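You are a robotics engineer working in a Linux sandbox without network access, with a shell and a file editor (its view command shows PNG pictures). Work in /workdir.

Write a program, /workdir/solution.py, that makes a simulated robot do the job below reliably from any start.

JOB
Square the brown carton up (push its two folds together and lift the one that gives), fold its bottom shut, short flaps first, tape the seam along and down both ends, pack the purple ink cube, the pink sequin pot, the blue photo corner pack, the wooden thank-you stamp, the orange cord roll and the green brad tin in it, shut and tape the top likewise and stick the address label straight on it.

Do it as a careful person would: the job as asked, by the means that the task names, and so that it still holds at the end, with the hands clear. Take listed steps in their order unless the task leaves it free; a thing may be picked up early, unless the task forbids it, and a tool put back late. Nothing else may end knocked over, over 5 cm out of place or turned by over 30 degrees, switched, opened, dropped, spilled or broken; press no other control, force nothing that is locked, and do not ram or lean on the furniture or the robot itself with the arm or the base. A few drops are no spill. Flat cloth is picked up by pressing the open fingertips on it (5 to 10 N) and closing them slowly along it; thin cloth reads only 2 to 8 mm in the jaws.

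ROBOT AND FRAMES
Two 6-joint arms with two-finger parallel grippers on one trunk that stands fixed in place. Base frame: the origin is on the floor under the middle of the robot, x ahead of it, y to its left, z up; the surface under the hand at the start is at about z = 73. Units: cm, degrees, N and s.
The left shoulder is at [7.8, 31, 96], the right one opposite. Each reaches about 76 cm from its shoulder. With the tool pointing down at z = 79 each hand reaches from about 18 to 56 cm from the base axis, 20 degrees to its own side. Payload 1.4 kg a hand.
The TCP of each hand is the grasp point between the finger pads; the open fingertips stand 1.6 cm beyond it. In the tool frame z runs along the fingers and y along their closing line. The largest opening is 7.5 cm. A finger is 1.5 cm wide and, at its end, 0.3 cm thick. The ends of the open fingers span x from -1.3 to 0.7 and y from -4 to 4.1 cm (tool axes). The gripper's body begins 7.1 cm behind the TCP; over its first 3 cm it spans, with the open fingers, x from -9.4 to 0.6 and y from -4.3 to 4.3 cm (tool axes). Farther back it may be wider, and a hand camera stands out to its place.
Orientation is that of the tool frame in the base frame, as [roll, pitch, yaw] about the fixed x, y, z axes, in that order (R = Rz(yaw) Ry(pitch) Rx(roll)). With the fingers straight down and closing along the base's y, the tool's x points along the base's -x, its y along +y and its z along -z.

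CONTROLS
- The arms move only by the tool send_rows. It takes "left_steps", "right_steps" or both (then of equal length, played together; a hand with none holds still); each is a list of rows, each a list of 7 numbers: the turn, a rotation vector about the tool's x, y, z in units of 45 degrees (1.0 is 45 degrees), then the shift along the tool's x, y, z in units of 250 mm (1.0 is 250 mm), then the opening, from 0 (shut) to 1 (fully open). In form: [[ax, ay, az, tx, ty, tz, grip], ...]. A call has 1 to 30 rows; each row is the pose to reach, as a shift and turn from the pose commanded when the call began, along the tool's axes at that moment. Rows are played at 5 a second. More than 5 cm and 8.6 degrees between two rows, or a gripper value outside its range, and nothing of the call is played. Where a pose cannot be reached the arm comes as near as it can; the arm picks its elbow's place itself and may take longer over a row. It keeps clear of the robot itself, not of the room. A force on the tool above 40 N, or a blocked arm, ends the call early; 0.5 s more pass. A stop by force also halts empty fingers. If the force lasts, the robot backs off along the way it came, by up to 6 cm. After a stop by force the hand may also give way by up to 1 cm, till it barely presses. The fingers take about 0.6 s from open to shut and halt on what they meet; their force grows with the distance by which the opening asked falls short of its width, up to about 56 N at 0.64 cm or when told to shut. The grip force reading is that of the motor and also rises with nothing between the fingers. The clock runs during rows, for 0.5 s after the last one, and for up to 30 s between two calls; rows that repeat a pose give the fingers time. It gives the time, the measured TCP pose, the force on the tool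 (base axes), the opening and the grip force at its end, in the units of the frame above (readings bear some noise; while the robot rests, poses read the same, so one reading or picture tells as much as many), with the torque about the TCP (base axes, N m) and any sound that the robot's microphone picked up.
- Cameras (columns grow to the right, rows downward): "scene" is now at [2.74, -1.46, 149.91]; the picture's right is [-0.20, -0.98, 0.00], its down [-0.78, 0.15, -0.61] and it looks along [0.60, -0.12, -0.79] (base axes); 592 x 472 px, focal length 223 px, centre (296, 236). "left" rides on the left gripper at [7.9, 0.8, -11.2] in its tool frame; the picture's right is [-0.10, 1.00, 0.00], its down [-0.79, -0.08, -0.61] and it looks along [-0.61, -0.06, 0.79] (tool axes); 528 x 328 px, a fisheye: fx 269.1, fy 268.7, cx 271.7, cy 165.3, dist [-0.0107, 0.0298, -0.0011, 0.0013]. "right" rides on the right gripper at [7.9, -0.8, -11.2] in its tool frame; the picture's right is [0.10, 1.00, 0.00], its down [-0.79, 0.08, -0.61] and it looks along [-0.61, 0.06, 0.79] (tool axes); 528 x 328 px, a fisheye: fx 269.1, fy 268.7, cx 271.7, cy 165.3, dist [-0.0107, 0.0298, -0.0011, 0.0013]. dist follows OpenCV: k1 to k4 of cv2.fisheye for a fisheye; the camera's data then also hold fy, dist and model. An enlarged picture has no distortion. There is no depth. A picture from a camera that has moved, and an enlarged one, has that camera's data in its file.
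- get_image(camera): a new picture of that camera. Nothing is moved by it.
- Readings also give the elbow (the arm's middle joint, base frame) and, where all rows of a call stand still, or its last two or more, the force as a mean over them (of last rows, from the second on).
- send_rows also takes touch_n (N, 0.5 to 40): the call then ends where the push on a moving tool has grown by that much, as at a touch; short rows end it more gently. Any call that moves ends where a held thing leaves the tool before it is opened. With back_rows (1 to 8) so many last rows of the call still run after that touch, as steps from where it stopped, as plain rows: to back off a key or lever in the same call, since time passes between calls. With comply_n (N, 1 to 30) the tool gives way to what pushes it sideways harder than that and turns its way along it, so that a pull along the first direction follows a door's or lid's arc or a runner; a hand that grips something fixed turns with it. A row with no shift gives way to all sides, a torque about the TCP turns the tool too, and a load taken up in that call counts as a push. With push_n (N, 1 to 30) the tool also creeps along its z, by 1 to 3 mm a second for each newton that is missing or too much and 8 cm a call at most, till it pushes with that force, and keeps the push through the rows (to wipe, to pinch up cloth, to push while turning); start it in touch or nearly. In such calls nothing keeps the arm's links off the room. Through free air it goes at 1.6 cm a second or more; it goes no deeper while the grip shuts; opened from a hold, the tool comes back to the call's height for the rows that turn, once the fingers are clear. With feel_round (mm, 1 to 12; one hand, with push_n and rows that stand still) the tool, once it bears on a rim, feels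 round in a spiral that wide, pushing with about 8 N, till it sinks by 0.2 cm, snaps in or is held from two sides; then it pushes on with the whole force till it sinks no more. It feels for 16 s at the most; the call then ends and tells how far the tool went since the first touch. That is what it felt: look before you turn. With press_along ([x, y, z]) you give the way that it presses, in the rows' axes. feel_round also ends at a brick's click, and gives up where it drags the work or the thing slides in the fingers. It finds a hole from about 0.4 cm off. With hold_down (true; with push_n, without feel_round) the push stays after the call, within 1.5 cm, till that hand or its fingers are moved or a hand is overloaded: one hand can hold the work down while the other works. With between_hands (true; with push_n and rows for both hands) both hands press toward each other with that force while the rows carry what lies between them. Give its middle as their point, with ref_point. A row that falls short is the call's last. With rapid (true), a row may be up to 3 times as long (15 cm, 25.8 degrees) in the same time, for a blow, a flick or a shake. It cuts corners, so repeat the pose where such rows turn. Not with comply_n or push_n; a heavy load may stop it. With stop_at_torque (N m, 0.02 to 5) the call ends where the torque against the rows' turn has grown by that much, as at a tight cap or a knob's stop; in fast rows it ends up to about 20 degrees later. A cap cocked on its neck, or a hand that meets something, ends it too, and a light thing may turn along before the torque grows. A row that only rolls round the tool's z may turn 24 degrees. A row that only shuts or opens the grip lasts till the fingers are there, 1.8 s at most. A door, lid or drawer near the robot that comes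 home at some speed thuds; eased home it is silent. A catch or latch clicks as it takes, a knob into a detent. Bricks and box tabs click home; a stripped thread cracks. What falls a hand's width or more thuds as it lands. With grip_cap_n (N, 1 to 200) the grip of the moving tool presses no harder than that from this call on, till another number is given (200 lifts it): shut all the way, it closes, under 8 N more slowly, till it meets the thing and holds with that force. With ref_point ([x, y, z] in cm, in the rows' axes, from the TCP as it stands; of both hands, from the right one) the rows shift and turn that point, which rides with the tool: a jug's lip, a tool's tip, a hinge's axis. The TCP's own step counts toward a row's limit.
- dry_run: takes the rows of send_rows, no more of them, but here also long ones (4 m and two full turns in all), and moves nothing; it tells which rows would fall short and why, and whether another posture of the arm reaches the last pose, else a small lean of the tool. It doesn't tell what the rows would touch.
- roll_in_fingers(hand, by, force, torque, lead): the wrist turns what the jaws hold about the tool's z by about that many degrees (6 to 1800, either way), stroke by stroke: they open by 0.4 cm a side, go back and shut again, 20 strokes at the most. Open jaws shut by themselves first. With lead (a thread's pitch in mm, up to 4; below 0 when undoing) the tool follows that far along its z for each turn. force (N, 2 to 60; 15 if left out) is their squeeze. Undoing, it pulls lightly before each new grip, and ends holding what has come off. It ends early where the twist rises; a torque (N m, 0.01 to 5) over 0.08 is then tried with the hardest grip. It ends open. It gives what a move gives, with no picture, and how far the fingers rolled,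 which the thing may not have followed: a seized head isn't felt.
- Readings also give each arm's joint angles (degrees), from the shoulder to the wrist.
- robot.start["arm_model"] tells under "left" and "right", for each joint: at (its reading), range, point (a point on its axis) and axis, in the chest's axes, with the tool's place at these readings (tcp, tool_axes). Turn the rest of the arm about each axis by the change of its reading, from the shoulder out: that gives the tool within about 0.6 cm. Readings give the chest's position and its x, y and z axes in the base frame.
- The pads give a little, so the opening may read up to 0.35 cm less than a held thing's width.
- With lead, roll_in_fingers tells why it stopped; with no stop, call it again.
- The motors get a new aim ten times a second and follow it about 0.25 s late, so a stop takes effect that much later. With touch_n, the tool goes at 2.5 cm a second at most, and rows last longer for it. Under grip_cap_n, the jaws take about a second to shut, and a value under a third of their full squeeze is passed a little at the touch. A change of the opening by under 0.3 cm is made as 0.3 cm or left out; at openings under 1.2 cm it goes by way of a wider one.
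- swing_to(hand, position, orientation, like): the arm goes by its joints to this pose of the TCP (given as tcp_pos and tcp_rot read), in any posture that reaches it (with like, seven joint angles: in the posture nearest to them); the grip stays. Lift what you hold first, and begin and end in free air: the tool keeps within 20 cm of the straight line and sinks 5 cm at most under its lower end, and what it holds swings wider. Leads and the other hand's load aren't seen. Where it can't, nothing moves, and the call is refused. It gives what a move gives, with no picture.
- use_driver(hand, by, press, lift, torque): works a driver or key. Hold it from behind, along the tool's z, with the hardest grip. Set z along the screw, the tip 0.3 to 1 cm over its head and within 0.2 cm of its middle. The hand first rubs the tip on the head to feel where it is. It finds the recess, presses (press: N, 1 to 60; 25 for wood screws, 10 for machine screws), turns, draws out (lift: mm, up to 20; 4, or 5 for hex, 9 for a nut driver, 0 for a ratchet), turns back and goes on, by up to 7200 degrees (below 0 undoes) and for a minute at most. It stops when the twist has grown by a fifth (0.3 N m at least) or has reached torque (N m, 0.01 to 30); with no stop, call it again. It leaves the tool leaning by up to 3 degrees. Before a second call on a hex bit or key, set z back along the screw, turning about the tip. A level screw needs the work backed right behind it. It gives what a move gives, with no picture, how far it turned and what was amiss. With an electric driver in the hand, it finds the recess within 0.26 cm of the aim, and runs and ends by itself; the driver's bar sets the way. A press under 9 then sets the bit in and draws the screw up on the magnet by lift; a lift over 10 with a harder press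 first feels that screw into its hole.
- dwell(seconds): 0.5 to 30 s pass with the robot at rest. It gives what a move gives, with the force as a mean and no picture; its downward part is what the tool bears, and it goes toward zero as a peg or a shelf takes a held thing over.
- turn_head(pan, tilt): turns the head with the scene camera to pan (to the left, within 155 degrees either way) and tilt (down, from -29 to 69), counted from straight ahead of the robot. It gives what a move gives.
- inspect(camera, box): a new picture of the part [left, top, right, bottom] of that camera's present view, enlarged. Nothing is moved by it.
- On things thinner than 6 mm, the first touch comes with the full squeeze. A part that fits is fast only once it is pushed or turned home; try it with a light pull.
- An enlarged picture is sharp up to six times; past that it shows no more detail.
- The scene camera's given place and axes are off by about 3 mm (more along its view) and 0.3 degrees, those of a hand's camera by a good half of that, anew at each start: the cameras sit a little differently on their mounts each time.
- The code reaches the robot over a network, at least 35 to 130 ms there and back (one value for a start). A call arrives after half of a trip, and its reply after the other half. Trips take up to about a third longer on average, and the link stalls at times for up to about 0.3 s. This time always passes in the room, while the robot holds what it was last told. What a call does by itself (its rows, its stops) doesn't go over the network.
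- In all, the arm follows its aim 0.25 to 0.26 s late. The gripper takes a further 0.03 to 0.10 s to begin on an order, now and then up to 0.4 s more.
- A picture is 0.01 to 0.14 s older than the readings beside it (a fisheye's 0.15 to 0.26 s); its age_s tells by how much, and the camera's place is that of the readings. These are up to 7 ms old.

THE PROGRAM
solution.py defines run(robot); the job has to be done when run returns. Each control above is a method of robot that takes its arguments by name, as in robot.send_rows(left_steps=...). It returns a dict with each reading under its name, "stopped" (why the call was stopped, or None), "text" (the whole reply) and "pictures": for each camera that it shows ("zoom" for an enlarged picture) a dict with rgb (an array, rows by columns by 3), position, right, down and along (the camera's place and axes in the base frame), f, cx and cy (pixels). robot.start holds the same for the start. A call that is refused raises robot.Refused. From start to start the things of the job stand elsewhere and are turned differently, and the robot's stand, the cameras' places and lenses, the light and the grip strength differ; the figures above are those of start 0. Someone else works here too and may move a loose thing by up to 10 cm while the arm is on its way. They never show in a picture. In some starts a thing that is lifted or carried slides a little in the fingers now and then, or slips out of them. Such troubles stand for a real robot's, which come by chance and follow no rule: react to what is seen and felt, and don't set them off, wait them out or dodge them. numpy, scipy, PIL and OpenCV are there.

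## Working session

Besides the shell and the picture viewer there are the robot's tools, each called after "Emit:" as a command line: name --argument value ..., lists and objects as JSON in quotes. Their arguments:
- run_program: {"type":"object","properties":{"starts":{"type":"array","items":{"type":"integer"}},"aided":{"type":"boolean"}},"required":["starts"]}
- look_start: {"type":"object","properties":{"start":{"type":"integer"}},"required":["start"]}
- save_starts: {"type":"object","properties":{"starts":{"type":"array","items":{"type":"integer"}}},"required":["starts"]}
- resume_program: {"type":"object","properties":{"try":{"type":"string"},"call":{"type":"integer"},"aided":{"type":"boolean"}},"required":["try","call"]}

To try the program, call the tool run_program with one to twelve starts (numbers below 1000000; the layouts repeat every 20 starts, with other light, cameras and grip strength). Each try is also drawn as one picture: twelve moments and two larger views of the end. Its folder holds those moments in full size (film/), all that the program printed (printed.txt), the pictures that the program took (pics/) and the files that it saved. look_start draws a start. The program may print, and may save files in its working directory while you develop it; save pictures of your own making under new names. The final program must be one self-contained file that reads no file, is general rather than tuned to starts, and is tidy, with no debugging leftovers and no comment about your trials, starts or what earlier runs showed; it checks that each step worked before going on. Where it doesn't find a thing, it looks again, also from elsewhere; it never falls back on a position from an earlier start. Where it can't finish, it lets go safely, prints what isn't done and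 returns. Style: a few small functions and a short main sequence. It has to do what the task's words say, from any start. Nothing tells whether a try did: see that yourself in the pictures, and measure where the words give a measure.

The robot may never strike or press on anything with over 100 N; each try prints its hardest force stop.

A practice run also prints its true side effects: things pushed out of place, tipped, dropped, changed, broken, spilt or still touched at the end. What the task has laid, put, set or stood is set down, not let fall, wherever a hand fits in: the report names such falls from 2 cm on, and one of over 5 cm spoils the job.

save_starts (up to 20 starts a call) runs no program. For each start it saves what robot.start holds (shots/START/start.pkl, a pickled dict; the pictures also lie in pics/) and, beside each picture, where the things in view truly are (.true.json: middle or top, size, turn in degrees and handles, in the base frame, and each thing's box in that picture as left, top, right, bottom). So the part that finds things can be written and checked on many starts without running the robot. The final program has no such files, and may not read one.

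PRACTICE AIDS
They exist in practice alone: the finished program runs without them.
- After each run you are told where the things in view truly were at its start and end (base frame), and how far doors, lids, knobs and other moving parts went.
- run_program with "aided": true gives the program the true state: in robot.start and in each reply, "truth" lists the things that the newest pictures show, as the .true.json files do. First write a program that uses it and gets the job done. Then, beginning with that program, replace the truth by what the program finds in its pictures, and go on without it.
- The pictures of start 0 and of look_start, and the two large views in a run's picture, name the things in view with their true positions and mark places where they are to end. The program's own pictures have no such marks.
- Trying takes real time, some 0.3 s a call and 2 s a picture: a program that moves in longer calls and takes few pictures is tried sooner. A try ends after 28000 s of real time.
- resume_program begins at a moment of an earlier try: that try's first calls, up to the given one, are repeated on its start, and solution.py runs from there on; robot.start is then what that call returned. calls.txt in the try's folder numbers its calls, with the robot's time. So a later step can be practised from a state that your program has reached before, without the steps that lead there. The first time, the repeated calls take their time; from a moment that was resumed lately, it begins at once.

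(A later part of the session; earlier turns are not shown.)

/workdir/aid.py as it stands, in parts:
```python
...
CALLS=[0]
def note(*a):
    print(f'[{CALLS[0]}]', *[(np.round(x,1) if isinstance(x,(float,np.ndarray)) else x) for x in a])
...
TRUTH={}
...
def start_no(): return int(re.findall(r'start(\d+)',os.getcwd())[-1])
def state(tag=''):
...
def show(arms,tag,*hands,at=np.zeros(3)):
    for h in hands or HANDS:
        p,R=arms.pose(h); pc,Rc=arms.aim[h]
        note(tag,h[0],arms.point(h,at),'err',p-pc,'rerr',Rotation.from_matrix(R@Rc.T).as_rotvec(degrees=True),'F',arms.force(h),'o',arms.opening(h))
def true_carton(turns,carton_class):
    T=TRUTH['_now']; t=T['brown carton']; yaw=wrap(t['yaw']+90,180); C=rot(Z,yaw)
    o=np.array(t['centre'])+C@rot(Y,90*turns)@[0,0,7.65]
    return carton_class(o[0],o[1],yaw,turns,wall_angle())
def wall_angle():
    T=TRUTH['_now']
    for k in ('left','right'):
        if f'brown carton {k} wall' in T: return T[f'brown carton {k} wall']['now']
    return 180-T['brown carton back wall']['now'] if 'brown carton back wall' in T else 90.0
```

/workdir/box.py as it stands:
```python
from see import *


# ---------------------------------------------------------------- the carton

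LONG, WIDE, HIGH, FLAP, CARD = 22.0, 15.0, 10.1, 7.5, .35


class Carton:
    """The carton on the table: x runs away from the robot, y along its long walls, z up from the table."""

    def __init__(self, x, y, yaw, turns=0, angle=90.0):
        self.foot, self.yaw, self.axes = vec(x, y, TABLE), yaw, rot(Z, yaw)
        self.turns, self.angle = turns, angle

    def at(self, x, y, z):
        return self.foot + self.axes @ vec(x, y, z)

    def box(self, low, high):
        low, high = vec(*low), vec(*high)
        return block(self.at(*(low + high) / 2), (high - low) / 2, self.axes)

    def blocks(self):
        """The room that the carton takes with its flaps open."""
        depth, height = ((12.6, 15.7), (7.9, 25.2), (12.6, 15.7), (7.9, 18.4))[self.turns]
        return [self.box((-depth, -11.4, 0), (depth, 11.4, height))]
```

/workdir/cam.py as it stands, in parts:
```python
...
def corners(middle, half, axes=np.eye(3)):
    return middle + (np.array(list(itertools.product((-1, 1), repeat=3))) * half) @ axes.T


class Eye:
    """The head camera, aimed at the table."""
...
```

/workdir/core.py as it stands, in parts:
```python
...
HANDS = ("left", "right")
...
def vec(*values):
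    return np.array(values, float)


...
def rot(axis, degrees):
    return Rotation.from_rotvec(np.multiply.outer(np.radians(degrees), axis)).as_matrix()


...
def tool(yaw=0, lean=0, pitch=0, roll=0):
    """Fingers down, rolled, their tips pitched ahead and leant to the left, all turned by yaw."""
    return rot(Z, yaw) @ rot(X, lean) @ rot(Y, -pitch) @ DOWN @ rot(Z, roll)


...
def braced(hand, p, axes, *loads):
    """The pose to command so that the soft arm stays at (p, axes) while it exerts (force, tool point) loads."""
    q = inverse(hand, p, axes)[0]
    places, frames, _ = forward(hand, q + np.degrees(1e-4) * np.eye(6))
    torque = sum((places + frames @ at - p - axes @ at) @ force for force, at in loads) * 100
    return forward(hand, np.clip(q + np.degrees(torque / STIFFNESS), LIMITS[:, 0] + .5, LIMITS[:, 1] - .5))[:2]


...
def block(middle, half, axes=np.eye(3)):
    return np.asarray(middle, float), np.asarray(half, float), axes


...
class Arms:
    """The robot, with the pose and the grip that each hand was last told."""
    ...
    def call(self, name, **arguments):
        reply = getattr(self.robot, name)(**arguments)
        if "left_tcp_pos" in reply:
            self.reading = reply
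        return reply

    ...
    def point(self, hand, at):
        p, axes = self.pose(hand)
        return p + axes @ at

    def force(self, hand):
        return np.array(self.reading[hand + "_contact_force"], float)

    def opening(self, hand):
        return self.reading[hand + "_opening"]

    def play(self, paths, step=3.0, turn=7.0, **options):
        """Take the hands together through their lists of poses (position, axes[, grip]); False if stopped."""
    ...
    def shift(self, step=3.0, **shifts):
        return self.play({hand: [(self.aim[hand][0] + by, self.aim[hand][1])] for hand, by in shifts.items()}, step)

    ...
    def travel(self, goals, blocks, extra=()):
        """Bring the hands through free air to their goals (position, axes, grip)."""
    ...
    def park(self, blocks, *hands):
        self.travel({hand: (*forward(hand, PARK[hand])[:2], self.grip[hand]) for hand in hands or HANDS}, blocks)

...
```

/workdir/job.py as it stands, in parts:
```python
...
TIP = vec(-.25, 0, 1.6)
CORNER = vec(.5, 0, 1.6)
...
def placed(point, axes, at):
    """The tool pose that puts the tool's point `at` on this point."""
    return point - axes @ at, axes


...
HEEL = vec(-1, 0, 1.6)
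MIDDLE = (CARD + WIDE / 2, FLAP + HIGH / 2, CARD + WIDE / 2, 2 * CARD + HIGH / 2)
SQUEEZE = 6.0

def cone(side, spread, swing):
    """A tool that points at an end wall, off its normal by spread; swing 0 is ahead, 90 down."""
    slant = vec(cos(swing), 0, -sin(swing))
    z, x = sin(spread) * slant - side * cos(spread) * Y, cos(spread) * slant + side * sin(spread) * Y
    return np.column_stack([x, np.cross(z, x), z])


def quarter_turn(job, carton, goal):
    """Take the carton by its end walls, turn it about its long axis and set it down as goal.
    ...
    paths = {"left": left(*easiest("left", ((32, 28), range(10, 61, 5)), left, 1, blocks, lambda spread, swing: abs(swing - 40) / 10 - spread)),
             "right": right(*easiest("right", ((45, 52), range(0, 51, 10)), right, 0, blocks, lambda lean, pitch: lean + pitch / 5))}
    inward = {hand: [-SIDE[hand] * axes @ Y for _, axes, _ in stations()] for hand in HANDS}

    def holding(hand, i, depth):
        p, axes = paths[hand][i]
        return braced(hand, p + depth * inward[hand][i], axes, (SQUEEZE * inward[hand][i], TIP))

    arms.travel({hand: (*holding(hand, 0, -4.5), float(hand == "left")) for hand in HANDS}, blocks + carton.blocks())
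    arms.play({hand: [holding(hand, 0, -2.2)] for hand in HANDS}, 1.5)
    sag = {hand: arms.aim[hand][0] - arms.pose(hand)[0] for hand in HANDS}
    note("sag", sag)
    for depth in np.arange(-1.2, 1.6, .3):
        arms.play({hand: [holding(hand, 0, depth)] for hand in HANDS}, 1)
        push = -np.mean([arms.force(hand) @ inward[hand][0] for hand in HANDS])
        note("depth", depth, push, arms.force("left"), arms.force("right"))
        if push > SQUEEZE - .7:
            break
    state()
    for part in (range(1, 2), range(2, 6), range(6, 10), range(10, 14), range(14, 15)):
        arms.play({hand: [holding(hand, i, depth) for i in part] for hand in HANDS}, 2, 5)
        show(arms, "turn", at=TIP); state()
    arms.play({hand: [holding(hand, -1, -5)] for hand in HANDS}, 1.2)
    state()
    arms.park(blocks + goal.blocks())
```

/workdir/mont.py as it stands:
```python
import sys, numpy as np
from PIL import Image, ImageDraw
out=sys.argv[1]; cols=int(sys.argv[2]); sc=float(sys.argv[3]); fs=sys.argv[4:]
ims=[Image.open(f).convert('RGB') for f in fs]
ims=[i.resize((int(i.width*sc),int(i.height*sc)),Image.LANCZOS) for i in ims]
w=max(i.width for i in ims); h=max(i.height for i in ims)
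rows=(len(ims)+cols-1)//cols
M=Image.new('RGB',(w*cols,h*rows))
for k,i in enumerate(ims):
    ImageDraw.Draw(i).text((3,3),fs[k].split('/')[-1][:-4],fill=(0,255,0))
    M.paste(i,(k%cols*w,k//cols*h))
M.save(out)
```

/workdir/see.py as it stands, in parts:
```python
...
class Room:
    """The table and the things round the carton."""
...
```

Emit:
resume_program --try "035_start1" --call 53 --aided true

```text
start 1: the program ran to its end; ended at 95 s after 5 calls; force stops 0; side effects: swap carton right is still touched; swap carton left is still touched; picture: runs/036_start1/film.png
truly, at the start (base frame, cm): brown carton middle [41.7, -12.7, 73.2], turned -106.0 degrees; purple ink cube middle [35.2, 30.9, 74.6], turned -102.0 degrees; brown carton inside top [37.4, -11.5, 80.8], turned -106.0 degrees; pink sequin pot middle [34.1, 23.4, 74.8], turned -97.0 degrees; blue photo corner pack middle [33.0, 15.9, 74.7], turned -101.0 degrees; wooden thank-you stamp middle [42.7, 29.8, 74.7], turned -96.0 degrees; orange cord roll middle [41.6, 22.3, 74.9], turned -100.0 degrees; green brad tin middle [40.5, 14.8, 74.5], turned -95.0 degrees; address label middle [55.6, 11.2, 80.5], turned -80.0 degrees; brown carton left bottom flap middle [34.5, -7.0, 73.8], turned to 0.0 degrees (shut 90.0, open 0.0); brown carton front bottom flap middle [33.2, -10.2, 73.2], turned to 0.0 degrees (shut 90.0, open 0.0); brown carton left wall middle [42.7, -9.3, 73.8], turned to 2.0 degrees (shut 90.0, open 0.0); brown carton back bottom flap middle [29.0, -24.6, 74.1], turned to 0.0 degrees (shut 90.0, open 0.0); supplies tray middle [37.9, 22.8, 73.5], turned -98.0 degrees; brown carton back wall middle [37.5, -27.1, 74.1], turned to 178.0 degrees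 (shut 90.0, open 0.0); brown carton left top flap middle [50.8, -11.7, 73.8], turned to 0.0 degrees (shut 90.0, open 0.0)
truly, at the end (base frame, cm): brown carton middle [40.0, -19.4, 74.0], turned -100.0 degrees; purple ink cube middle [35.2, 30.9, 74.6], turned -102.0 degrees; pink sequin pot middle [34.1, 23.4, 74.8], turned -97.0 degrees; blue photo corner pack middle [33.0, 15.9, 74.7], turned -101.0 degrees; address label middle [55.6, 11.2, 80.5], turned -80.0 degrees; brown carton right wall middle [37.9, -30.5, 82.6], turned to 84.9 degrees (shut 90.0, open 0.0); brown carton left wall middle [42.0, -8.5, 80.9], turned to 84.9 degrees (shut 90.0, open 0.0); brown carton right bottom flap middle [29.6, -28.9, 82.6], turned to 0.0 degrees (shut 90.0, open 0.0); brown carton left bottom flap middle [33.6, -7.1, 80.9], turned to 1.2 degrees (shut 90.0, open 0.0); brown carton left top flap middle [50.3, -10.0, 80.9], turned to -0.0 degrees (shut 90.0, open 0.0); brown carton right top flap middle [46.3, -32.0, 82.6], turned to 0.0 degrees (shut 90.0, open 0.0); brown carton back wall middle [39.9, -19.5, 89.4], turned to 95.1 degrees (shut 90.0, open 0.0); brown carton back bottom flap middle [31.2, -17.9, 89.4], turned to 0.0 degrees (shut 90.0, open 0.0); brown carton back top flap middle [48.7, -21.1, 89.4], turned to 0.0 degrees (shut 90.0, open 0.0); brown carton front bottom flap middle [31.2, -17.8, 74.0], turned to 0.1 degrees (shut 90.0, open 0.0); brown carton front top flap middle [48.7, -21.0, 74.0], turned to 0.1 degrees (shut 90.0, open 0.0)
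truly, parts that move: brown carton left bottom flap turns from 90 (shut) to 0 (open) degrees: 0 at the start, 0 to 3.4 on the way, 1.2 at the end; brown carton front bottom flap turns from 90 (shut) to 0 (open) degrees: 0 at the start, 0 to 0.1 on the way, 0.1 at the end; brown carton left wall turns from 90 (shut) to 0 (open) degrees: 2 at the start, 2 to 135 on the way, 84.9 at the end; brown carton back bottom flap turns from 90 (shut) to 0 (open) degrees: 0 at the start, 0 to 0 on the way, 0 at the end; brown carton back wall turns from 90 (shut) to 0 (open) degrees: 178 at the start, 45 to 178 on the way, 95.1 at the end; brown carton left top flap turns from 90 (shut) to 0 (open) degrees: 0 at the start, 0 to 0 on the way, -0 at the end; window handle turns from 0 (shut) to 90 (open) degrees: 0 at the start, 0 to 0 on the way, 0 at the end; brown carton back top flap turns from 90 (shut) to 0 (open) degrees: 0 at the start, 0 to 0 on the way, 0 at the end
[1] left [41.8 -8.7 82.8] [ 2.3  3.9 -1.9] [0.03, -0.04, -0.01]
[2] right [ 37.8 -30.6  83. ] [ 0.1 -4.5  0.2] [-0.06, 0.02, -0.02]
brown carton right wall [37.9, -30.5, 82.6] [-0.98, 0.18, 0.0] [38.0, -30.2, 75.1]
brown carton left wall [42.0, -8.5, 80.9] [-0.98, 0.18, 0.0] [41.9, -8.8, 88.4]
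brown carton back wall [39.9, -19.5, 89.4] [-0.98, 0.18, 0.0] [38.0, -30.3, 90.1]
[5]  C[40.0, -19.4, 74.0] yaw-100 tilt4 w 84.9
```

```bash
cd /workdir; python3 mont.py pics/m.png 2 1 $(ls runs/036_start1/pics/*.png | tail -4)
```

```text
(no output)
```

View /workdir/pics/m.png

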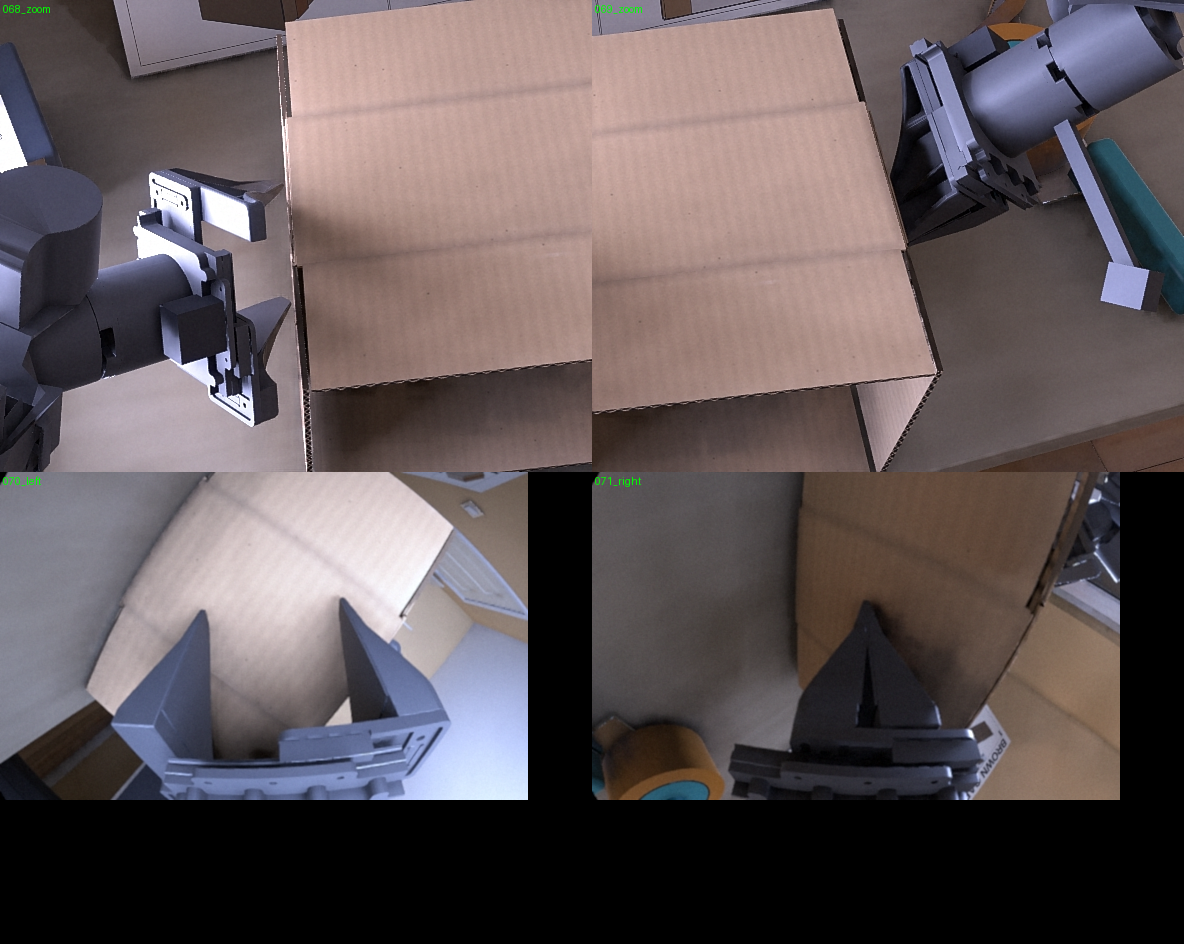

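```bash
cd /workdir; cat > dj.py <<'E'
from job import *
class Job:
    def __init__(s,robot,resume=False):
        s.arms=Arms(robot)
        if resume:
            d=pickle.load(open(f'/workdir/rooms/{start_no()}.pkl','rb')); s.room=Room.__new__(Room); s.room.__dict__.update(d['room'])
            s.eye=Eye.__new__(Eye); s.eye.arms=s.arms; s.eye.whole=d['whole']
            TRUTH['_now']={t['name']:t for t in robot.start.get('truth') or []}
            s.arms.grip={h:(0. if s.arms.opening(h)<3 else min(1,s.arms.opening(h)/7.5)) for h in HANDS}
            CALLS[0]=resume
            return
        s.arms.park([block((50,0,63),(100,100,20))]); s.eye=Eye(s.arms)
        s.room=Room(s.eye.look(corners(vec(48,-15,73),(32,55,0))))
        pickle.dump(dict(room=s.room.__dict__,whole=s.eye.whole),open(f'/workdir/rooms/{start_no()}.pkl','wb'))
    def find_carton(s,turns): return true_carton(turns,Carton)
    def look(s,c): s.eye.look(corners(c.at(0,0,11),(13,14,12))); state()
E
cat > mk.sh <<'E'
#!/bin/bash
cat core.py aid.py cam.py see.py box.py job.py dj.py "$@" | grep -v '^from \(base\|dev\|col\|core\|aid\|cam\|see\|job\|box\|dj\) import' > /workdir/solution.py; cd /workdir; python3 -c "import solution"
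E
cat > t1.py <<'E'
from dj import *
def run(robot):
    job=Job(robot,44)
    c=job.find_carton(0); g=Carton(max(36,job.room.edge+9),-19,0,1)
    quarter_turn(job,c,g); job.look(g)
E
sed -i 's/^SQUEEZE = 6.0/SQUEEZE = 12.0/; s/holding(hand, 0, -4.5)/holding(hand, 0, -5.5)/; s/holding(hand, 0, -2.2)/holding(hand, 0, -3.2)/; s/np.arange(-1.2, 1.6, .3)/np.arange(-1.6, 1.6, .4)/;s/holding(hand, -1, -5)/holding(hand, -1, -6)/' job.py; ./mk.sh t1.py; sed -n 42,46p runs/035_start1/calls.txt
```

```text
42 74.5 s send_rows
43 80.1 s send_rows
44 80.1 s inspect
45 87.3 s send_rows
46 89.0 s send_rows
```

Emit:
resume_program --try "035_start1" --call 44 --aided true

```text
start 1: the program ran to its end; ended at 110 s after 16 calls; force stops 0; side effects: none; picture: runs/037_start1/film.png
truly, at the start (base frame, cm): brown carton middle [41.7, -12.7, 73.2], turned -106.0 degrees; purple ink cube middle [35.2, 30.9, 74.6], turned -102.0 degrees; brown carton inside top [37.4, -11.5, 80.8], turned -106.0 degrees; pink sequin pot middle [34.1, 23.4, 74.8], turned -97.0 degrees; blue photo corner pack middle [33.0, 15.9, 74.7], turned -101.0 degrees; wooden thank-you stamp middle [42.7, 29.8, 74.7], turned -96.0 degrees; orange cord roll middle [41.6, 22.3, 74.9], turned -100.0 degrees; green brad tin middle [40.5, 14.8, 74.5], turned -95.0 degrees; address label middle [55.6, 11.2, 80.5], turned -80.0 degrees; brown carton left bottom flap middle [34.5, -7.0, 73.8], turned to 0.0 degrees (shut 90.0, open 0.0); brown carton front bottom flap middle [33.2, -10.2, 73.2], turned to 0.0 degrees (shut 90.0, open 0.0); brown carton left wall middle [42.7, -9.3, 73.8], turned to 2.0 degrees (shut 90.0, open 0.0); brown carton back bottom flap middle [29.0, -24.6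, 74.1], turned to 0.0 degrees (shut 90.0, open 0.0); supplies tray middle [37.9, 22.8, 73.5], turned -98.0 degrees; brown carton back wall middle [37.5, -27.1, 74.1], turned to 178.0 degrees (shut 90.0, open 0.0); brown carton left top flap middle [50.8, -11.7, 73.8], turned to 0.0 degrees (shut 90.0, open 0.0)
truly, at the end (base frame, cm): brown carton middle [38.2, -15.2, 73.2], turned -96.0 degrees; purple ink cube middle [35.2, 30.9, 74.6], turned -102.0 degrees; brown carton inside top [33.8, -14.8, 80.8], turned -96.0 degrees; pink sequin pot middle [34.1, 23.4, 74.8], turned -97.0 degrees; blue photo corner pack middle [33.0, 15.9, 74.7], turned -101.0 degrees; wooden thank-you stamp middle [42.7, 29.8, 74.7], turned -96.0 degrees; orange cord roll middle [41.6, 22.3, 74.9], turned -100.0 degrees; green brad tin middle [40.5, 14.8, 74.5], turned -95.0 degrees; address label middle [55.6, 11.2, 80.5], turned -80.0 degrees; brown carton right bottom flap middle [28.2, -29.0, 79.8], turned to -0.0 degrees (shut 90.0, open 0.0); supplies tray middle [37.9, 22.8, 73.5], turned -98.0 degrees; brown carton back bottom flap middle [28.6, -21.5, 86.7], turned to 0.0 degrees (shut 90.0, open 0.0); brown carton right wall middle [36.6, -29.9, 79.9], turned to 61.2 degrees (shut 90.0, open 0.0); brown carton back wall middle [37.5, -22.4, 86.7], turned to 118.8 degrees (shut 90.0, open 0.0); brown carton right top flap middle [45.1, -30.8, 79.8], turned to -0.0 degrees (shut 90.0, open 0.0); teal tape gun middle [46.5, -50.6, 75.9], turned 3.0 degrees
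truly, parts that move: brown carton left bottom flap turns from 90 (shut) to 0 (open) degrees: 0 at the start, 0 to 3.4 on the way, 1.2 at the end; brown carton front bottom flap turns from 90 (shut) to 0 (open) degrees: 0 at the start, 0 to 0.1 on the way, 0.1 at the end; brown carton left wall turns from 90 (shut) to 0 (open) degrees: 2 at the start, 2 to 135 on the way, 60.2 at the end; brown carton back bottom flap turns from 90 (shut) to 0 (open) degrees: 0 at the start, 0 to 0 on the way, 0 at the end; brown carton back wall turns from 90 (shut) to 0 (open) degrees: 178 at the start, 45 to 178 on the way, 118.8 at the end; brown carton left top flap turns from 90 (shut) to 0 (open) degrees: 0 at the start, 0 to 0 on the way, -0 at the end; window handle turns from 0 (shut) to 90 (open) degrees: 0 at the start, 0 to 0 on the way, 0 at the end; brown carton back top flap turns from 90 (shut) to 0 (open) degrees: 0 at the start, 0 to 0 on the way, 0 at the end
[44] easiest left (32, 40) margin 24.0 gap 3.1
[44] easiest right (45, 0) margin 15.0 gap 7.0
[44] TIGHT way right 0.2 23
[47] sag {'left': array([-0.16, -0.42,  0.16]), 'right': array([0.51, 0.18, 0.06])}
[48] depth -1.6 3.7 [0.4 3.  1.2] [-1.1 -4.2 -0.4]
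[49] depth -1.2 5.6 [ 1.   5.6 -0.6] [ 0.3 -5.7  0.9]
[50] depth -0.8 6.9 [0.4 7.4 0.8] [-0.8 -6.3  0.1]
[51] depth -0.4 8.6 [1.  9.4 0.6] [-0.6 -7.8  1.5]
[52] depth -0.0 11.7 [ 2.  11.3  0.4] [ -1.  -12.    2.4]
[52]  C[39.9, -19.2, 73.2] yaw-102 tilt0 w 91.4
[53] turn l [42.  -8.8 82.9] err [ 1.7  1.7 -1.4] rerr [ 3.4 -0.   5.8] F [ 3.2  7.5 -1.3] o 7.4
[53] turn r [ 37.3 -30.2  83.4] err [-0.4 -1.6 -1.3] rerr [-5.  -0.4  1.5] F [-1.2 -9.4 -0.3] o 0.0
[53]  C[40.1, -19.6, 73.9] yaw-103 tilt4 w 87.6
[54] turn l [39.2 -9.9 89.6] err [ 0.2  0.3 -0.4] rerr [ 0.6 -0.7  0.5] F [ 0.7  1.  -1.1] o 7.4
[54] turn r [ 36.8 -28.9  89.7] err [-0.3 -0.5 -0.5] rerr [-2.   0.3  0.7] F [ 0.8 -1.9 -1.8] o 0.0
[54]  C[38.7, -16.1, 77.1] yaw-97 tilt21 w 52.7
[55] turn l [38.1 -9.4 91.3] err [ 0.4  0.2 -0.1] rerr [ 0.3 -0.8  0.4] F [-0.7  1.5  0.3] o 7.4
[55] turn r [ 36.2 -28.3  91.9] err [-0.2 -0.2 -0.1] rerr [-0.5  0.5 -0.3] F [ 1.1 -0.6  0.8] o 0.0
[55]  C[38.3, -15.3, 73.2] yaw-96 tilt0 w 78.8
[56] turn l [36.3 -8.5 88.1] err [ 0.4  0.2 -0.2] rerr [ 0.7 -0.8  0.1] F [-2.4  1.   0. ] o 7.4
[56] turn r [ 35.5 -27.9  89.8] err [-0.3 -0.1  0.1] rerr [-0.1  0.2  0. ] F [-0.9  0.3  0.7] o 0.0
[56]  C[38.3, -15.3, 73.2] yaw-96 tilt0 w 68.4
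[57] turn l [36.3 -8.6 86. ] err [ 0.3  0.1 -0. ] rerr [ 0.6 -0.7 -0. ] F [ 0.5 -0.1  0.4] o 7.4
[57] turn r [ 35.3 -27.8  87.7] err [-0.4  0.1  0.4] rerr [ 0.2  0.7 -0. ] F [-0.4  0.1  2.1] o 0.0
[57]  C[38.3, -15.2, 73.2] yaw-96 tilt0 w 62.2
[58]  C[38.2, -15.2, 73.2] yaw-96 tilt0 w 60.2
[60]  C[38.2, -15.2, 73.2] yaw-96 tilt0 w 61.2
```

```bash
cd /workdir; cat > t2.py <<'E'
from dj import *
def walls(tag):
    note(tag,[(k.split()[2],t['centre']) for k,t in TRUTH['_now'].items() if k.endswith('t wall')],wall_angle())
def run(robot):
    job=Job(robot,44); arms=job.arms
    walls('start'); show(arms,'start',at=TIP)
    for i in range(3):
        arms.call('dwell',seconds=1); arms.call('get_image',camera='scene'); walls('dwell')
    show(arms,'dwell',at=TIP)
E
./mk.sh t2.py; sed -n 52,56p runs/037_start1/calls.txt
```

```text
52 94.0 s send_rows
53 94.9 s send_rows
54 97.1 s send_rows
55 99.3 s send_rows
56 101.5 s send_rows
```

Emit:
resume_program --try "037_start1" --call 53 --aided true

```text
start 1: the program ran to its end; ended at 100 s after 6 calls; force stops 0; side effects: swap carton right is still touched; swap carton left is still touched; picture: runs/038_start1/film.png
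truly, at the start (base frame, cm): brown carton middle [41.7, -12.7, 73.2], turned -106.0 degrees; purple ink cube middle [35.2, 30.9, 74.6], turned -102.0 degrees; brown carton inside top [37.4, -11.5, 80.8], turned -106.0 degrees; pink sequin pot middle [34.1, 23.4, 74.8], turned -97.0 degrees; blue photo corner pack middle [33.0, 15.9, 74.7], turned -101.0 degrees; wooden thank-you stamp middle [42.7, 29.8, 74.7], turned -96.0 degrees; orange cord roll middle [41.6, 22.3, 74.9], turned -100.0 degrees; green brad tin middle [40.5, 14.8, 74.5], turned -95.0 degrees; address label middle [55.6, 11.2, 80.5], turned -80.0 degrees; brown carton left bottom flap middle [34.5, -7.0, 73.8], turned to 0.0 degrees (shut 90.0, open 0.0); brown carton front bottom flap middle [33.2, -10.2, 73.2], turned to 0.0 degrees (shut 90.0, open 0.0); brown carton left wall middle [42.7, -9.3, 73.8], turned to 2.0 degrees (shut 90.0, open 0.0); brown carton back bottom flap middle [29.0, -24.6, 74.1], turned to 0.0 degrees (shut 90.0, open 0.0); supplies tray middle [37.9, 22.8, 73.5], turned -98.0 degrees; brown carton back wall middle [37.5, -27.1, 74.1], turned to 178.0 degrees (shut 90.0, open 0.0); brown carton left top flap middle [50.8, -11.7, 73.8], turned to 0.0 degrees (shut 90.0, open 0.0)
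truly, at the end (base frame, cm): brown carton middle [40.1, -19.6, 73.9], turned -102.0 degrees; purple ink cube middle [35.2, 30.9, 74.6], turned -102.0 degrees; brown carton inside top [35.9, -18.1, 81.6], turned -102.0 degrees; pink sequin pot middle [34.1, 23.4, 74.8], turned -97.0 degrees; blue photo corner pack middle [33.0, 15.9, 74.7], turned -101.0 degrees; wooden thank-you stamp middle [42.7, 29.8, 74.7], turned -96.0 degrees; orange cord roll middle [41.6, 22.3, 74.9], turned -100.0 degrees; green brad tin middle [40.5, 14.8, 74.5], turned -95.0 degrees; address label middle [55.6, 11.2, 80.5], turned -80.0 degrees; brown carton right wall middle [37.7, -30.3, 82.3], turned to 87.3 degrees (shut 90.0, open 0.0); brown carton left wall middle [42.5, -8.5, 80.9], turned to 87.3 degrees (shut 90.0, open 0.0); brown carton right bottom flap middle [29.4, -28.5, 82.3], turned to 0.0 degrees (shut 90.0, open 0.0); brown carton left bottom flap middle [34.2, -6.8, 80.9], turned to 1.2 degrees (shut 90.0, open 0.0); brown carton left top flap middle [50.8, -10.3, 80.9], turned to -0.0 degrees (shut 90.0, open 0.0); brown carton right top flap middle [46.0, -32.1, 82.3], turned to 0.0 degrees (shut 90.0, open 0.0); brown carton back wall middle [40.2, -19.2, 89.3], turned to 92.7 degrees (shut 90.0, open 0.0)
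truly, parts that move: brown carton left bottom flap turns from 90 (shut) to 0 (open) degrees: 0 at the start, 0 to 1.2 on the way, 1.2 at the end; brown carton front bottom flap turns from 90 (shut) to 0 (open) degrees: 0 at the start, 0 to 0 on the way, 0 at the end; brown carton left wall turns from 90 (shut) to 0 (open) degrees: 2 at the start, 2 to 92.6 on the way, 87.3 at the end; brown carton back bottom flap turns from 90 (shut) to 0 (open) degrees: 0 at the start, 0 to 0 on the way, 0 at the end; brown carton back wall turns from 90 (shut) to 0 (open) degrees: 178 at the start, 87.4 to 178 on the way, 92.7 at the end; brown carton left top flap turns from 90 (shut) to 0 (open) degrees: 0 at the start, 0 to 0 on the way, -0 at the end; window handle turns from 0 (shut) to 90 (open) degrees: 0 at the start, 0 to 0 on the way, 0 at the end; brown carton right bottom flap turns from 90 (shut) to 0 (open) degrees: 0 at the start, 0 to 0 on the way, 0 at the end
[44] start [('right', [37.7, -30.3, 82.3]), ('left', [42.6, -8.5, 80.9])] 87.6
[44] start l [42.  -8.8 82.9] err [0. 0. 0.] rerr [0. 0. 0.] F [ 3.8  8.  -2. ] o 7.4
[44] start r [ 37.3 -30.2  83.4] err [0. 0. 0.] rerr [0. 0. 0.] F [-0.9 -8.9  0.6] o 0.0
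[46] dwell [('right', [37.7, -30.3, 82.3]), ('left', [42.6, -8.5, 80.9])] 87.5
[48] dwell [('right', [37.7, -30.3, 82.3]), ('left', [42.6, -8.5, 80.9])] 87.4
[50] dwell [('right', [37.7, -30.3, 82.3]), ('left', [42.5, -8.5, 80.9])] 87.3
[50] dwell l [42.  -8.8 82.9] err [-0. -0.  0.] rerr [0. 0. 0.] F [ 3.   8.5 -0.7] o 7.4
[50] dwell r [ 37.3 -30.3  83.4] err [ 0. -0.  0.] rerr [-0.1  0.  -0.1] F [-1.6 -8.5 -1. ] o 0.0
```

```bash
cd /workdir; cat > t2.py <<'E'
from dj import *
def walls(tag):
    note(tag,[(k.split()[2],t['centre']) for k,t in TRUTH['_now'].items() if k.endswith('t wall')],wall_angle())
def run(robot):
    job=Job(robot,44); arms=job.arms
    C=rot(Z,-12)
    def rep(t):
        note(t,*[x for h in HANDS for x in (h[0],(arms.point(h,TIP)-(40,-19,73))@C,arms.force(h)@C)],TRUTH['_now']['brown carton']['centre'],wall_angle())
    arms.shift(left=-2*C@Y,right=2*C@Y); rep('sq')
    for h in HANDS:
        for d in (-.6,-.6,-.6,-.6,.6,.6,.6,.6):
            arms.shift(**{h:d*Z}); rep(d)
E
./mk.sh t2.py
```

```text
(no output)
```

Emit:
resume_program --try "037_start1" --call 52 --aided true

```text
start 1: the program ran to its end; ended at 107 s after 17 calls; force stops 0; side effects: swap carton right is still touched; swap carton left is still touched; swap carton left bottom is still touched; picture: runs/039_start1/film.png
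truly, at the start (base frame, cm): brown carton middle [41.7, -12.7, 73.2], turned -106.0 degrees; purple ink cube middle [35.2, 30.9, 74.6], turned -102.0 degrees; brown carton inside top [37.4, -11.5, 80.8], turned -106.0 degrees; pink sequin pot middle [34.1, 23.4, 74.8], turned -97.0 degrees; blue photo corner pack middle [33.0, 15.9, 74.7], turned -101.0 degrees; wooden thank-you stamp middle [42.7, 29.8, 74.7], turned -96.0 degrees; orange cord roll middle [41.6, 22.3, 74.9], turned -100.0 degrees; green brad tin middle [40.5, 14.8, 74.5], turned -95.0 degrees; address label middle [55.6, 11.2, 80.5], turned -80.0 degrees; brown carton left bottom flap middle [34.5, -7.0, 73.8], turned to 0.0 degrees (shut 90.0, open 0.0); brown carton front bottom flap middle [33.2, -10.2, 73.2], turned to 0.0 degrees (shut 90.0, open 0.0); brown carton left wall middle [42.7, -9.3, 73.8], turned to 2.0 degrees (shut 90.0, open 0.0); brown carton back bottom flap middle [29.0, -24.6, 74.1], turned to 0.0 degrees (shut 90.0, open 0.0); supplies tray middle [37.9, 22.8, 73.5], turned -98.0 degrees; brown carton back wall middle [37.5, -27.1, 74.1], turned to 178.0 degrees (shut 90.0, open 0.0); brown carton left top flap middle [50.8, -11.7, 73.8], turned to 0.0 degrees (shut 90.0, open 0.0)
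truly, at the end (base frame, cm): brown carton middle [40.3, -19.3, 73.9], turned -101.0 degrees; purple ink cube middle [35.2, 30.9, 74.6], turned -102.0 degrees; brown carton inside top [36.0, -17.9, 81.6], turned -101.0 degrees; pink sequin pot middle [34.1, 23.4, 74.8], turned -97.0 degrees; blue photo corner pack middle [33.0, 15.9, 74.7], turned -101.0 degrees; wooden thank-you stamp middle [42.7, 29.8, 74.7], turned -96.0 degrees; orange cord roll middle [41.6, 22.3, 74.9], turned -100.0 degrees; green brad tin middle [40.5, 14.8, 74.5], turned -95.0 degrees; address label middle [55.6, 11.2, 80.5], turned -80.0 degrees; brown carton right wall middle [38.2, -30.1, 82.4], turned to 86.5 degrees (shut 90.0, open 0.0); brown carton left wall middle [42.4, -8.2, 80.9], turned to 86.5 degrees (shut 90.0, open 0.0); brown carton right bottom flap middle [29.8, -28.5, 82.3], turned to 0.0 degrees (shut 90.0, open 0.0); brown carton left top flap middle [50.8, -9.8, 80.9], turned to -0.0 degrees (shut 90.0, open 0.0); brown carton left bottom flap middle [34.1, -6.8, 80.9], turned to 2.7 degrees (shut 90.0, open 0.0); brown carton right top flap middle [46.5, -31.8, 82.4], turned to 0.0 degrees (shut 90.0, open 0.0); brown carton back wall middle [40.3, -19.1, 89.3], turned to 93.5 degrees (shut 90.0, open 0.0)
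truly, parts that move: brown carton left bottom flap turns from 90 (shut) to 0 (open) degrees: 0 at the start, 0 to 10.4 on the way, 2.7 at the end; brown carton front bottom flap turns from 90 (shut) to 0 (open) degrees: 0 at the start, 0 to 0.1 on the way, 0.1 at the end; brown carton left wall turns from 90 (shut) to 0 (open) degrees: 2 at the start, 2 to 94.2 on the way, 86.5 at the end; brown carton back bottom flap turns from 90 (shut) to 0 (open) degrees: 0 at the start, 0 to 0 on the way, 0 at the end; brown carton back wall turns from 90 (shut) to 0 (open) degrees: 178 at the start, 85.8 to 178 on the way, 93.5 at the end; brown carton left top flap turns from 90 (shut) to 0 (open) degrees: 0 at the start, 0 to 0 on the way, -0 at the end; window handle turns from 0 (shut) to 90 (open) degrees: 0 at the start, 0 to 0 on the way, 0 at the end; brown carton right bottom flap turns from 90 (shut) to 0 (open) degrees: 0 at the start, 0 to 0 on the way, 0 at the end
[45] sq l [ 0.7 10.4  7.1] [-3.  25.5  4.3] r [ -0.4 -10.7   8. ] [  1.5 -23.3   9. ] [40.4, -19.5, 73.2] 94.2
[46] -0.6 l [ 0.9 10.4  7. ] [-2.5 25.5  6.7] r [ -0.4 -10.8   7.9] [  1.5 -22.3   7.2] [40.4, -19.5, 73.2] 93.8
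[47] -0.6 l [ 1.2 10.3  7. ] [-3.2 28.2  8.2] r [ -0.4 -10.9   7.9] [  0.5 -22.2   7.4] [40.5, -19.5, 73.2] 93.3
[48] -0.6 l [ 1.6 10.3  6.9] [-2.1 29.7  9.5] r [ -0.4 -10.9   7.9] [ -0.1 -24.2   8. ] [40.5, -19.5, 73.2] 93.0
[49] -0.6 l [ 1.8 10.2  6.8] [-3.5 28.6 10.5] r [ -0.5 -11.    7.8] [  1.7 -22.8   8.2] [40.5, -19.5, 73.2] 92.8
[50] 0.6 l [ 1.7 10.2  6.9] [ 1.7 22.4  2.4] r [ -0.5 -11.    7.8] [  1.1 -23.5   8.1] [40.4, -19.5, 73.2] 92.6
[51] 0.6 l [ 1.2 10.2  6.7] [ 0.4 20.5 -0.5] r [ -0.4 -11.    7.8] [  0.6 -21.6   7.4] [40.3, -19.5, 73.2] 92.5
[52] 0.6 l [ 0.8 10.3  6.6] [ 0.8 18.9 -1.9] r [ -0.4 -11.    7.8] [  1.1 -21.7   5.9] [40.2, -19.4, 73.2] 92.4
[53] 0.6 l [ 0.7 10.3  7.1] [ 0.9 17.5 -1.5] r [ -0.4 -11.    7.8] [  0.5 -21.    5.8] [40.2, -19.4, 73.4] 93.8
[54] -0.6 l [ 0.7 10.3  7.1] [ 1.2 18.8 -1.9] r [ -0.5 -11.    7.4] [  0.4 -20.7   8.2] [40.2, -19.4, 73.4] 93.8
[55] -0.6 l [ 0.7 10.3  7.1] [ 0.5 19.3 -1.3] r [ -0.5 -11.    6.7] [ -1.  -21.7   9.2] [40.3, -19.4, 73.4] 93.7
[56] -0.6 l [ 0.7 10.4  7. ] [ 1.  19.  -0.6] r [ -0.5 -11.    6.2] [  0.  -23.2   9.6] [40.3, -19.4, 73.4] 93.5
[57] -0.6 l [ 0.6 10.4  6.9] [ 0.9 19.1  0. ] r [ -0.5 -11.    5.5] [  0.  -23.2   8.1] [40.3, -19.3, 73.4] 93.1
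[58] 0.6 l [ 0.5 10.4  6.7] [ 0.5 18.3 -1.6] r [ -0.5 -11.    5.6] [  0.  -20.8   2.5] [40.3, -19.2, 73.3] 92.6
[59] 0.6 l [ 0.5 10.4  6.7] [ 0.3 16.7 -1.3] r [ -0.3 -11.    5.9] [  0.1 -17.9  -0.8] [40.3, -19.2, 73.4] 90.8
[60] 0.6 l [ 0.5 10.4  6.7] [-0.4 16.5 -1.5] r [ -0.2 -11.1   6.4] [  1.4 -17.   -0.8] [40.3, -19.2, 73.6] 88.9
[61] 0.6 l [ 0.4 10.3  6.7] [ 0.9 16.1 -2.5] r [ -0.2 -11.1   7.1] [  0.6 -16.   -0.8] [40.3, -19.3, 73.9] 86.5
```

```bash
cd /workdir; cat > t2.py <<'E'
from dj import *
def run(robot):
    job=Job(robot,44); arms=job.arms
    C=rot(Z,-12)
    def rep(t):
        arms.call('dwell',seconds=.6)
        note(t,*[x for h in HANDS for x in (h[0],(arms.point(h,TIP)-(40,-19,73))@C,arms.force(h)@C)],TRUTH['_now']['brown carton']['centre'],TRUTH['_now']['brown carton']['yaw'],wall_angle())
    rep('0')
    arms.shift(left=-.3*C@Y,right=.3*C@Y); rep('sq')
    for d in [.4]*8:
        arms.shift(left=d*Z); rep(d)
    for d in [.6]*4:
        arms.shift(right=d*Z); rep(d)
    job.look(Carton(40,-19,0))
E
./mk.sh t2.py
```

```text
(no output)
```

Emit:
resume_program --try "037_start1" --call 52 --aided true

```text
start 1: the program ran to its end; ended at 120 s after 28 calls; force stops 0; side effects: swap carton right is still touched; swap carton left is still touched; picture: runs/040_start1/film.png
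truly, at the start (base frame, cm): brown carton middle [41.7, -12.7, 73.2], turned -106.0 degrees; purple ink cube middle [35.2, 30.9, 74.6], turned -102.0 degrees; brown carton inside top [37.4, -11.5, 80.8], turned -106.0 degrees; pink sequin pot middle [34.1, 23.4, 74.8], turned -97.0 degrees; blue photo corner pack middle [33.0, 15.9, 74.7], turned -101.0 degrees; wooden thank-you stamp middle [42.7, 29.8, 74.7], turned -96.0 degrees; orange cord roll middle [41.6, 22.3, 74.9], turned -100.0 degrees; green brad tin middle [40.5, 14.8, 74.5], turned -95.0 degrees; address label middle [55.6, 11.2, 80.5], turned -80.0 degrees; brown carton left bottom flap middle [34.5, -7.0, 73.8], turned to 0.0 degrees (shut 90.0, open 0.0); brown carton front bottom flap middle [33.2, -10.2, 73.2], turned to 0.0 degrees (shut 90.0, open 0.0); brown carton left wall middle [42.7, -9.3, 73.8], turned to 2.0 degrees (shut 90.0, open 0.0); brown carton back bottom flap middle [29.0, -24.6, 74.1], turned to 0.0 degrees (shut 90.0, open 0.0); supplies tray middle [37.9, 22.8, 73.5], turned -98.0 degrees; brown carton back wall middle [37.5, -27.1, 74.1], turned to 178.0 degrees (shut 90.0, open 0.0); brown carton left top flap middle [50.8, -11.7, 73.8], turned to 0.0 degrees (shut 90.0, open 0.0)
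truly, at the end (base frame, cm): brown carton middle [39.8, -18.9, 74.1], turned -99.0 degrees; purple ink cube middle [35.2, 30.9, 74.6], turned -102.0 degrees; pink sequin pot middle [34.1, 23.4, 74.8], turned -97.0 degrees; blue photo corner pack middle [33.0, 15.9, 74.7], turned -101.0 degrees; address label middle [55.6, 11.2, 80.5], turned -80.0 degrees; brown carton right wall middle [37.9, -30.1, 82.6], turned to 83.2 degrees (shut 90.0, open 0.0); brown carton left wall middle [41.6, -8.2, 80.9], turned to 83.2 degrees (shut 90.0, open 0.0); brown carton right bottom flap middle [29.6, -28.7, 82.6], turned to 0.0 degrees (shut 90.0, open 0.0); brown carton left top flap middle [50.0, -9.6, 80.9], turned to -0.0 degrees (shut 90.0, open 0.0); brown carton left bottom flap middle [33.2, -6.8, 80.9], turned to 1.2 degrees (shut 90.0, open 0.0); brown carton right top flap middle [46.3, -31.5, 82.6], turned to 0.0 degrees (shut 90.0, open 0.0); brown carton back wall middle [39.7, -19.4, 89.4], turned to 96.8 degrees (shut 90.0, open 0.0); brown carton back bottom flap middle [31.0, -17.9, 89.4], turned to 0.0 degrees (shut 90.0, open 0.0); brown carton back top flap middle [48.5, -20.9, 89.4], turned to 0.0 degrees (shut 90.0, open 0.0); brown carton front top flap middle [48.6, -20.4, 74.1], turned to 0.1 degrees (shut 90.0, open 0.0); brown carton front bottom flap middle [31.1, -17.4, 74.1], turned to 0.1 degrees (shut 90.0, open 0.0)
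truly, parts that move: brown carton left bottom flap turns from 90 (shut) to 0 (open) degrees: 0 at the start, 0 to 1.2 on the way, 1.2 at the end; brown carton front bottom flap turns from 90 (shut) to 0 (open) degrees: 0 at the start, 0 to 0.1 on the way, 0.1 at the end; brown carton left wall turns from 90 (shut) to 0 (open) degrees: 2 at the start, 2 to 92.7 on the way, 83.2 at the end; brown carton back bottom flap turns from 90 (shut) to 0 (open) degrees: 0 at the start, 0 to 0 on the way, 0 at the end; brown carton back wall turns from 90 (shut) to 0 (open) degrees: 178 at the start, 87.3 to 178 on the way, 96.8 at the end; brown carton left top flap turns from 90 (shut) to 0 (open) degrees: 0 at the start, 0 to 0 on the way, -0 at the end; brown carton right wall turns from 90 (shut) to 0 (open) degrees: 91.4 at the start, 83.2 to 92.7 on the way, 83.2 at the end; brown carton right bottom flap turns from 90 (shut) to 0 (open) degrees: 0 at the start, 0 to 0 on the way, 0 at the end
[45] 0 l [-0.1 10.6  8.1] [ 0.2 11.7  1.1] r [ -0.5 -11.3   8.9] [  1.4 -11.4   2.7] [39.9, -19.2, 73.2] -102.0 91.4
[47] sq l [ 0.  10.7  7.8] [-0.8 12.6  0.5] r [ -0.6 -11.1   8.9] [  0.7 -11.3   3.3] [40.1, -19.3, 73.2] -103.0 92.7
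[49] 0.4 l [-0.  10.7  7.8] [ 1.3 11.9 -2.8] r [ -0.6 -11.1   8.9] [ -0.3 -11.8   3.5] [40.1, -19.3, 73.2] -103.0 92.7
[51] 0.4 l [-0.  10.7  8.2] [ 1.5 10.8 -1.1] r [ -0.6 -11.1   8.9] [  0.  -11.2   4. ] [40.1, -19.3, 73.2] -103.0 92.7
[53] 0.4 l [-0.  10.8  8.6] [ 0.  10.9 -2.3] r [ -0.6 -11.1   8.9] [ -0.3 -11.9   3.8] [40.1, -19.3, 73.2] -103.0 92.7
[55] 0.4 l [-0.  10.7  9. ] [ 2.  11.3 -2.2] r [ -0.6 -11.1   8.8] [ -0.8 -12.2   4.1] [40.1, -19.3, 73.2] -103.0 92.7
[57] 0.4 l [-0.  10.8  9.5] [ 2.1 11.5 -1.7] r [ -0.6 -11.1   8.8] [  0.2 -11.1   2.7] [40.1, -19.3, 73.2] -103.0 92.7
[59] 0.4 l [-0.  10.8  9.9] [ 1.6 10.5 -1. ] r [ -0.6 -11.1   8.8] [  0.2 -11.6   3.6] [40.1, -19.3, 73.2] -103.0 92.7
[61] 0.4 l [-0.  10.8 10.4] [ 0.3 10.9 -0.6] r [ -0.6 -11.1   8.8] [  0.1 -11.9   3.7] [40.0, -19.3, 73.3] -103.0 92.6
[63] 0.4 l [-0.  10.8 10.9] [ 0.4  8.6 -1.4] r [ -0.6 -11.2   8.8] [  0.5 -11.8   2.2] [39.7, -19.0, 73.2] -101.0 90.4
[65] 0.6 l [-0.2 10.7 10.9] [ 1.9  9.5 -1.1] r [ -0.3 -11.3   8.9] [ 0.7 -9.7 -1.4] [39.8, -18.9, 73.2] -100.0 88.6
[67] 0.6 l [-0.2 10.6 10.9] [-0.1  9.5 -1.7] r [ -0.2 -11.4   9.4] [ 1.  -9.3  0. ] [39.8, -18.9, 73.4] -100.0 86.9
[69] 0.6 l [-0.3 10.5 10.9] [-0.9  9.  -0.8] r [ -0.1 -11.4  10. ] [ 0.4 -9.1  0.1] [39.8, -18.9, 73.8] -100.0 84.9
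[71] 0.6 l [-0.3 10.5 10.9] [-0.4  9.5 -0.1] r [ -0.1 -11.4  10.6] [ 1.3 -8.7  0. ] [39.8, -18.9, 74.1] -99.0 83.2
[72]  C[39.8, -18.9, 74.1] yaw-99 tilt5 w 83.2
```

```bash
cd /workdir; cat > t2.py <<'E'
from dj import *
def run(robot):
    job=Job(robot,44); arms=job.arms; blocks=job.room.blocks()
    tests=[('cone12',cone(1,12,40),1,HEEL),('cone0',cone(1,0,40),1,TIP),('cone-12',cone(1,-12,40),1,CORNER),('cone32 shut',cone(1,32,40),0,HEEL),('lean45',tool(0,-45,20),0,TIP),('lean65',tool(0,-65,0,0),0,TIP)]
    for name,A,g,at in tests:
        c=job.find_carton(0); inw=-c.axes@Y
        L=placed(c.at(0,11.35,10),c.axes@A,at); R=placed(c.at(0,-11.35,10),c.axes@tool(0,45,0),TIP)
        def hold(d,z=0,F=10): return {'left':[(*braced('left',L[0]+d*inw+z*Z,L[1],(F*inw,TIP)),g)],'right':[(*braced('right',R[0]-d*inw+z*Z,R[1],(-F*inw,TIP)),0)]}
        if name==tests[0][0]: arms.travel({h:p[0] for h,p in hold(-5).items()},blocks+c.blocks())
        arms.play(hold(-5)); arms.play(hold(-2.5))
        for d in np.arange(-1.2,1.6,.4):
            arms.play(hold(d),1); push=(arms.force('right')-arms.force('left'))@inw/2
            if push>9.5: break
        z0=[arms.point(h,TIP)[2] for h in HANDS]
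        arms.play(hold(d,2.5),.7); arms.call('get_image',camera='scene')
        note(name,d,push,'rose',np.array([arms.point(h,TIP)[2] for h in HANDS])-z0,arms.force('left'),arms.force('right'),[(k.split()[2],round(t['centre'][2]-80.9,1)) for k,t in TRUTH['_now'].items() if k.endswith('t wall')],wall_angle())
        arms.play(hold(d,0),.7); arms.play(hold(-5)); arms.call('get_image',camera='scene')
E
./mk.sh t2.py
```

```text
(no output)
```

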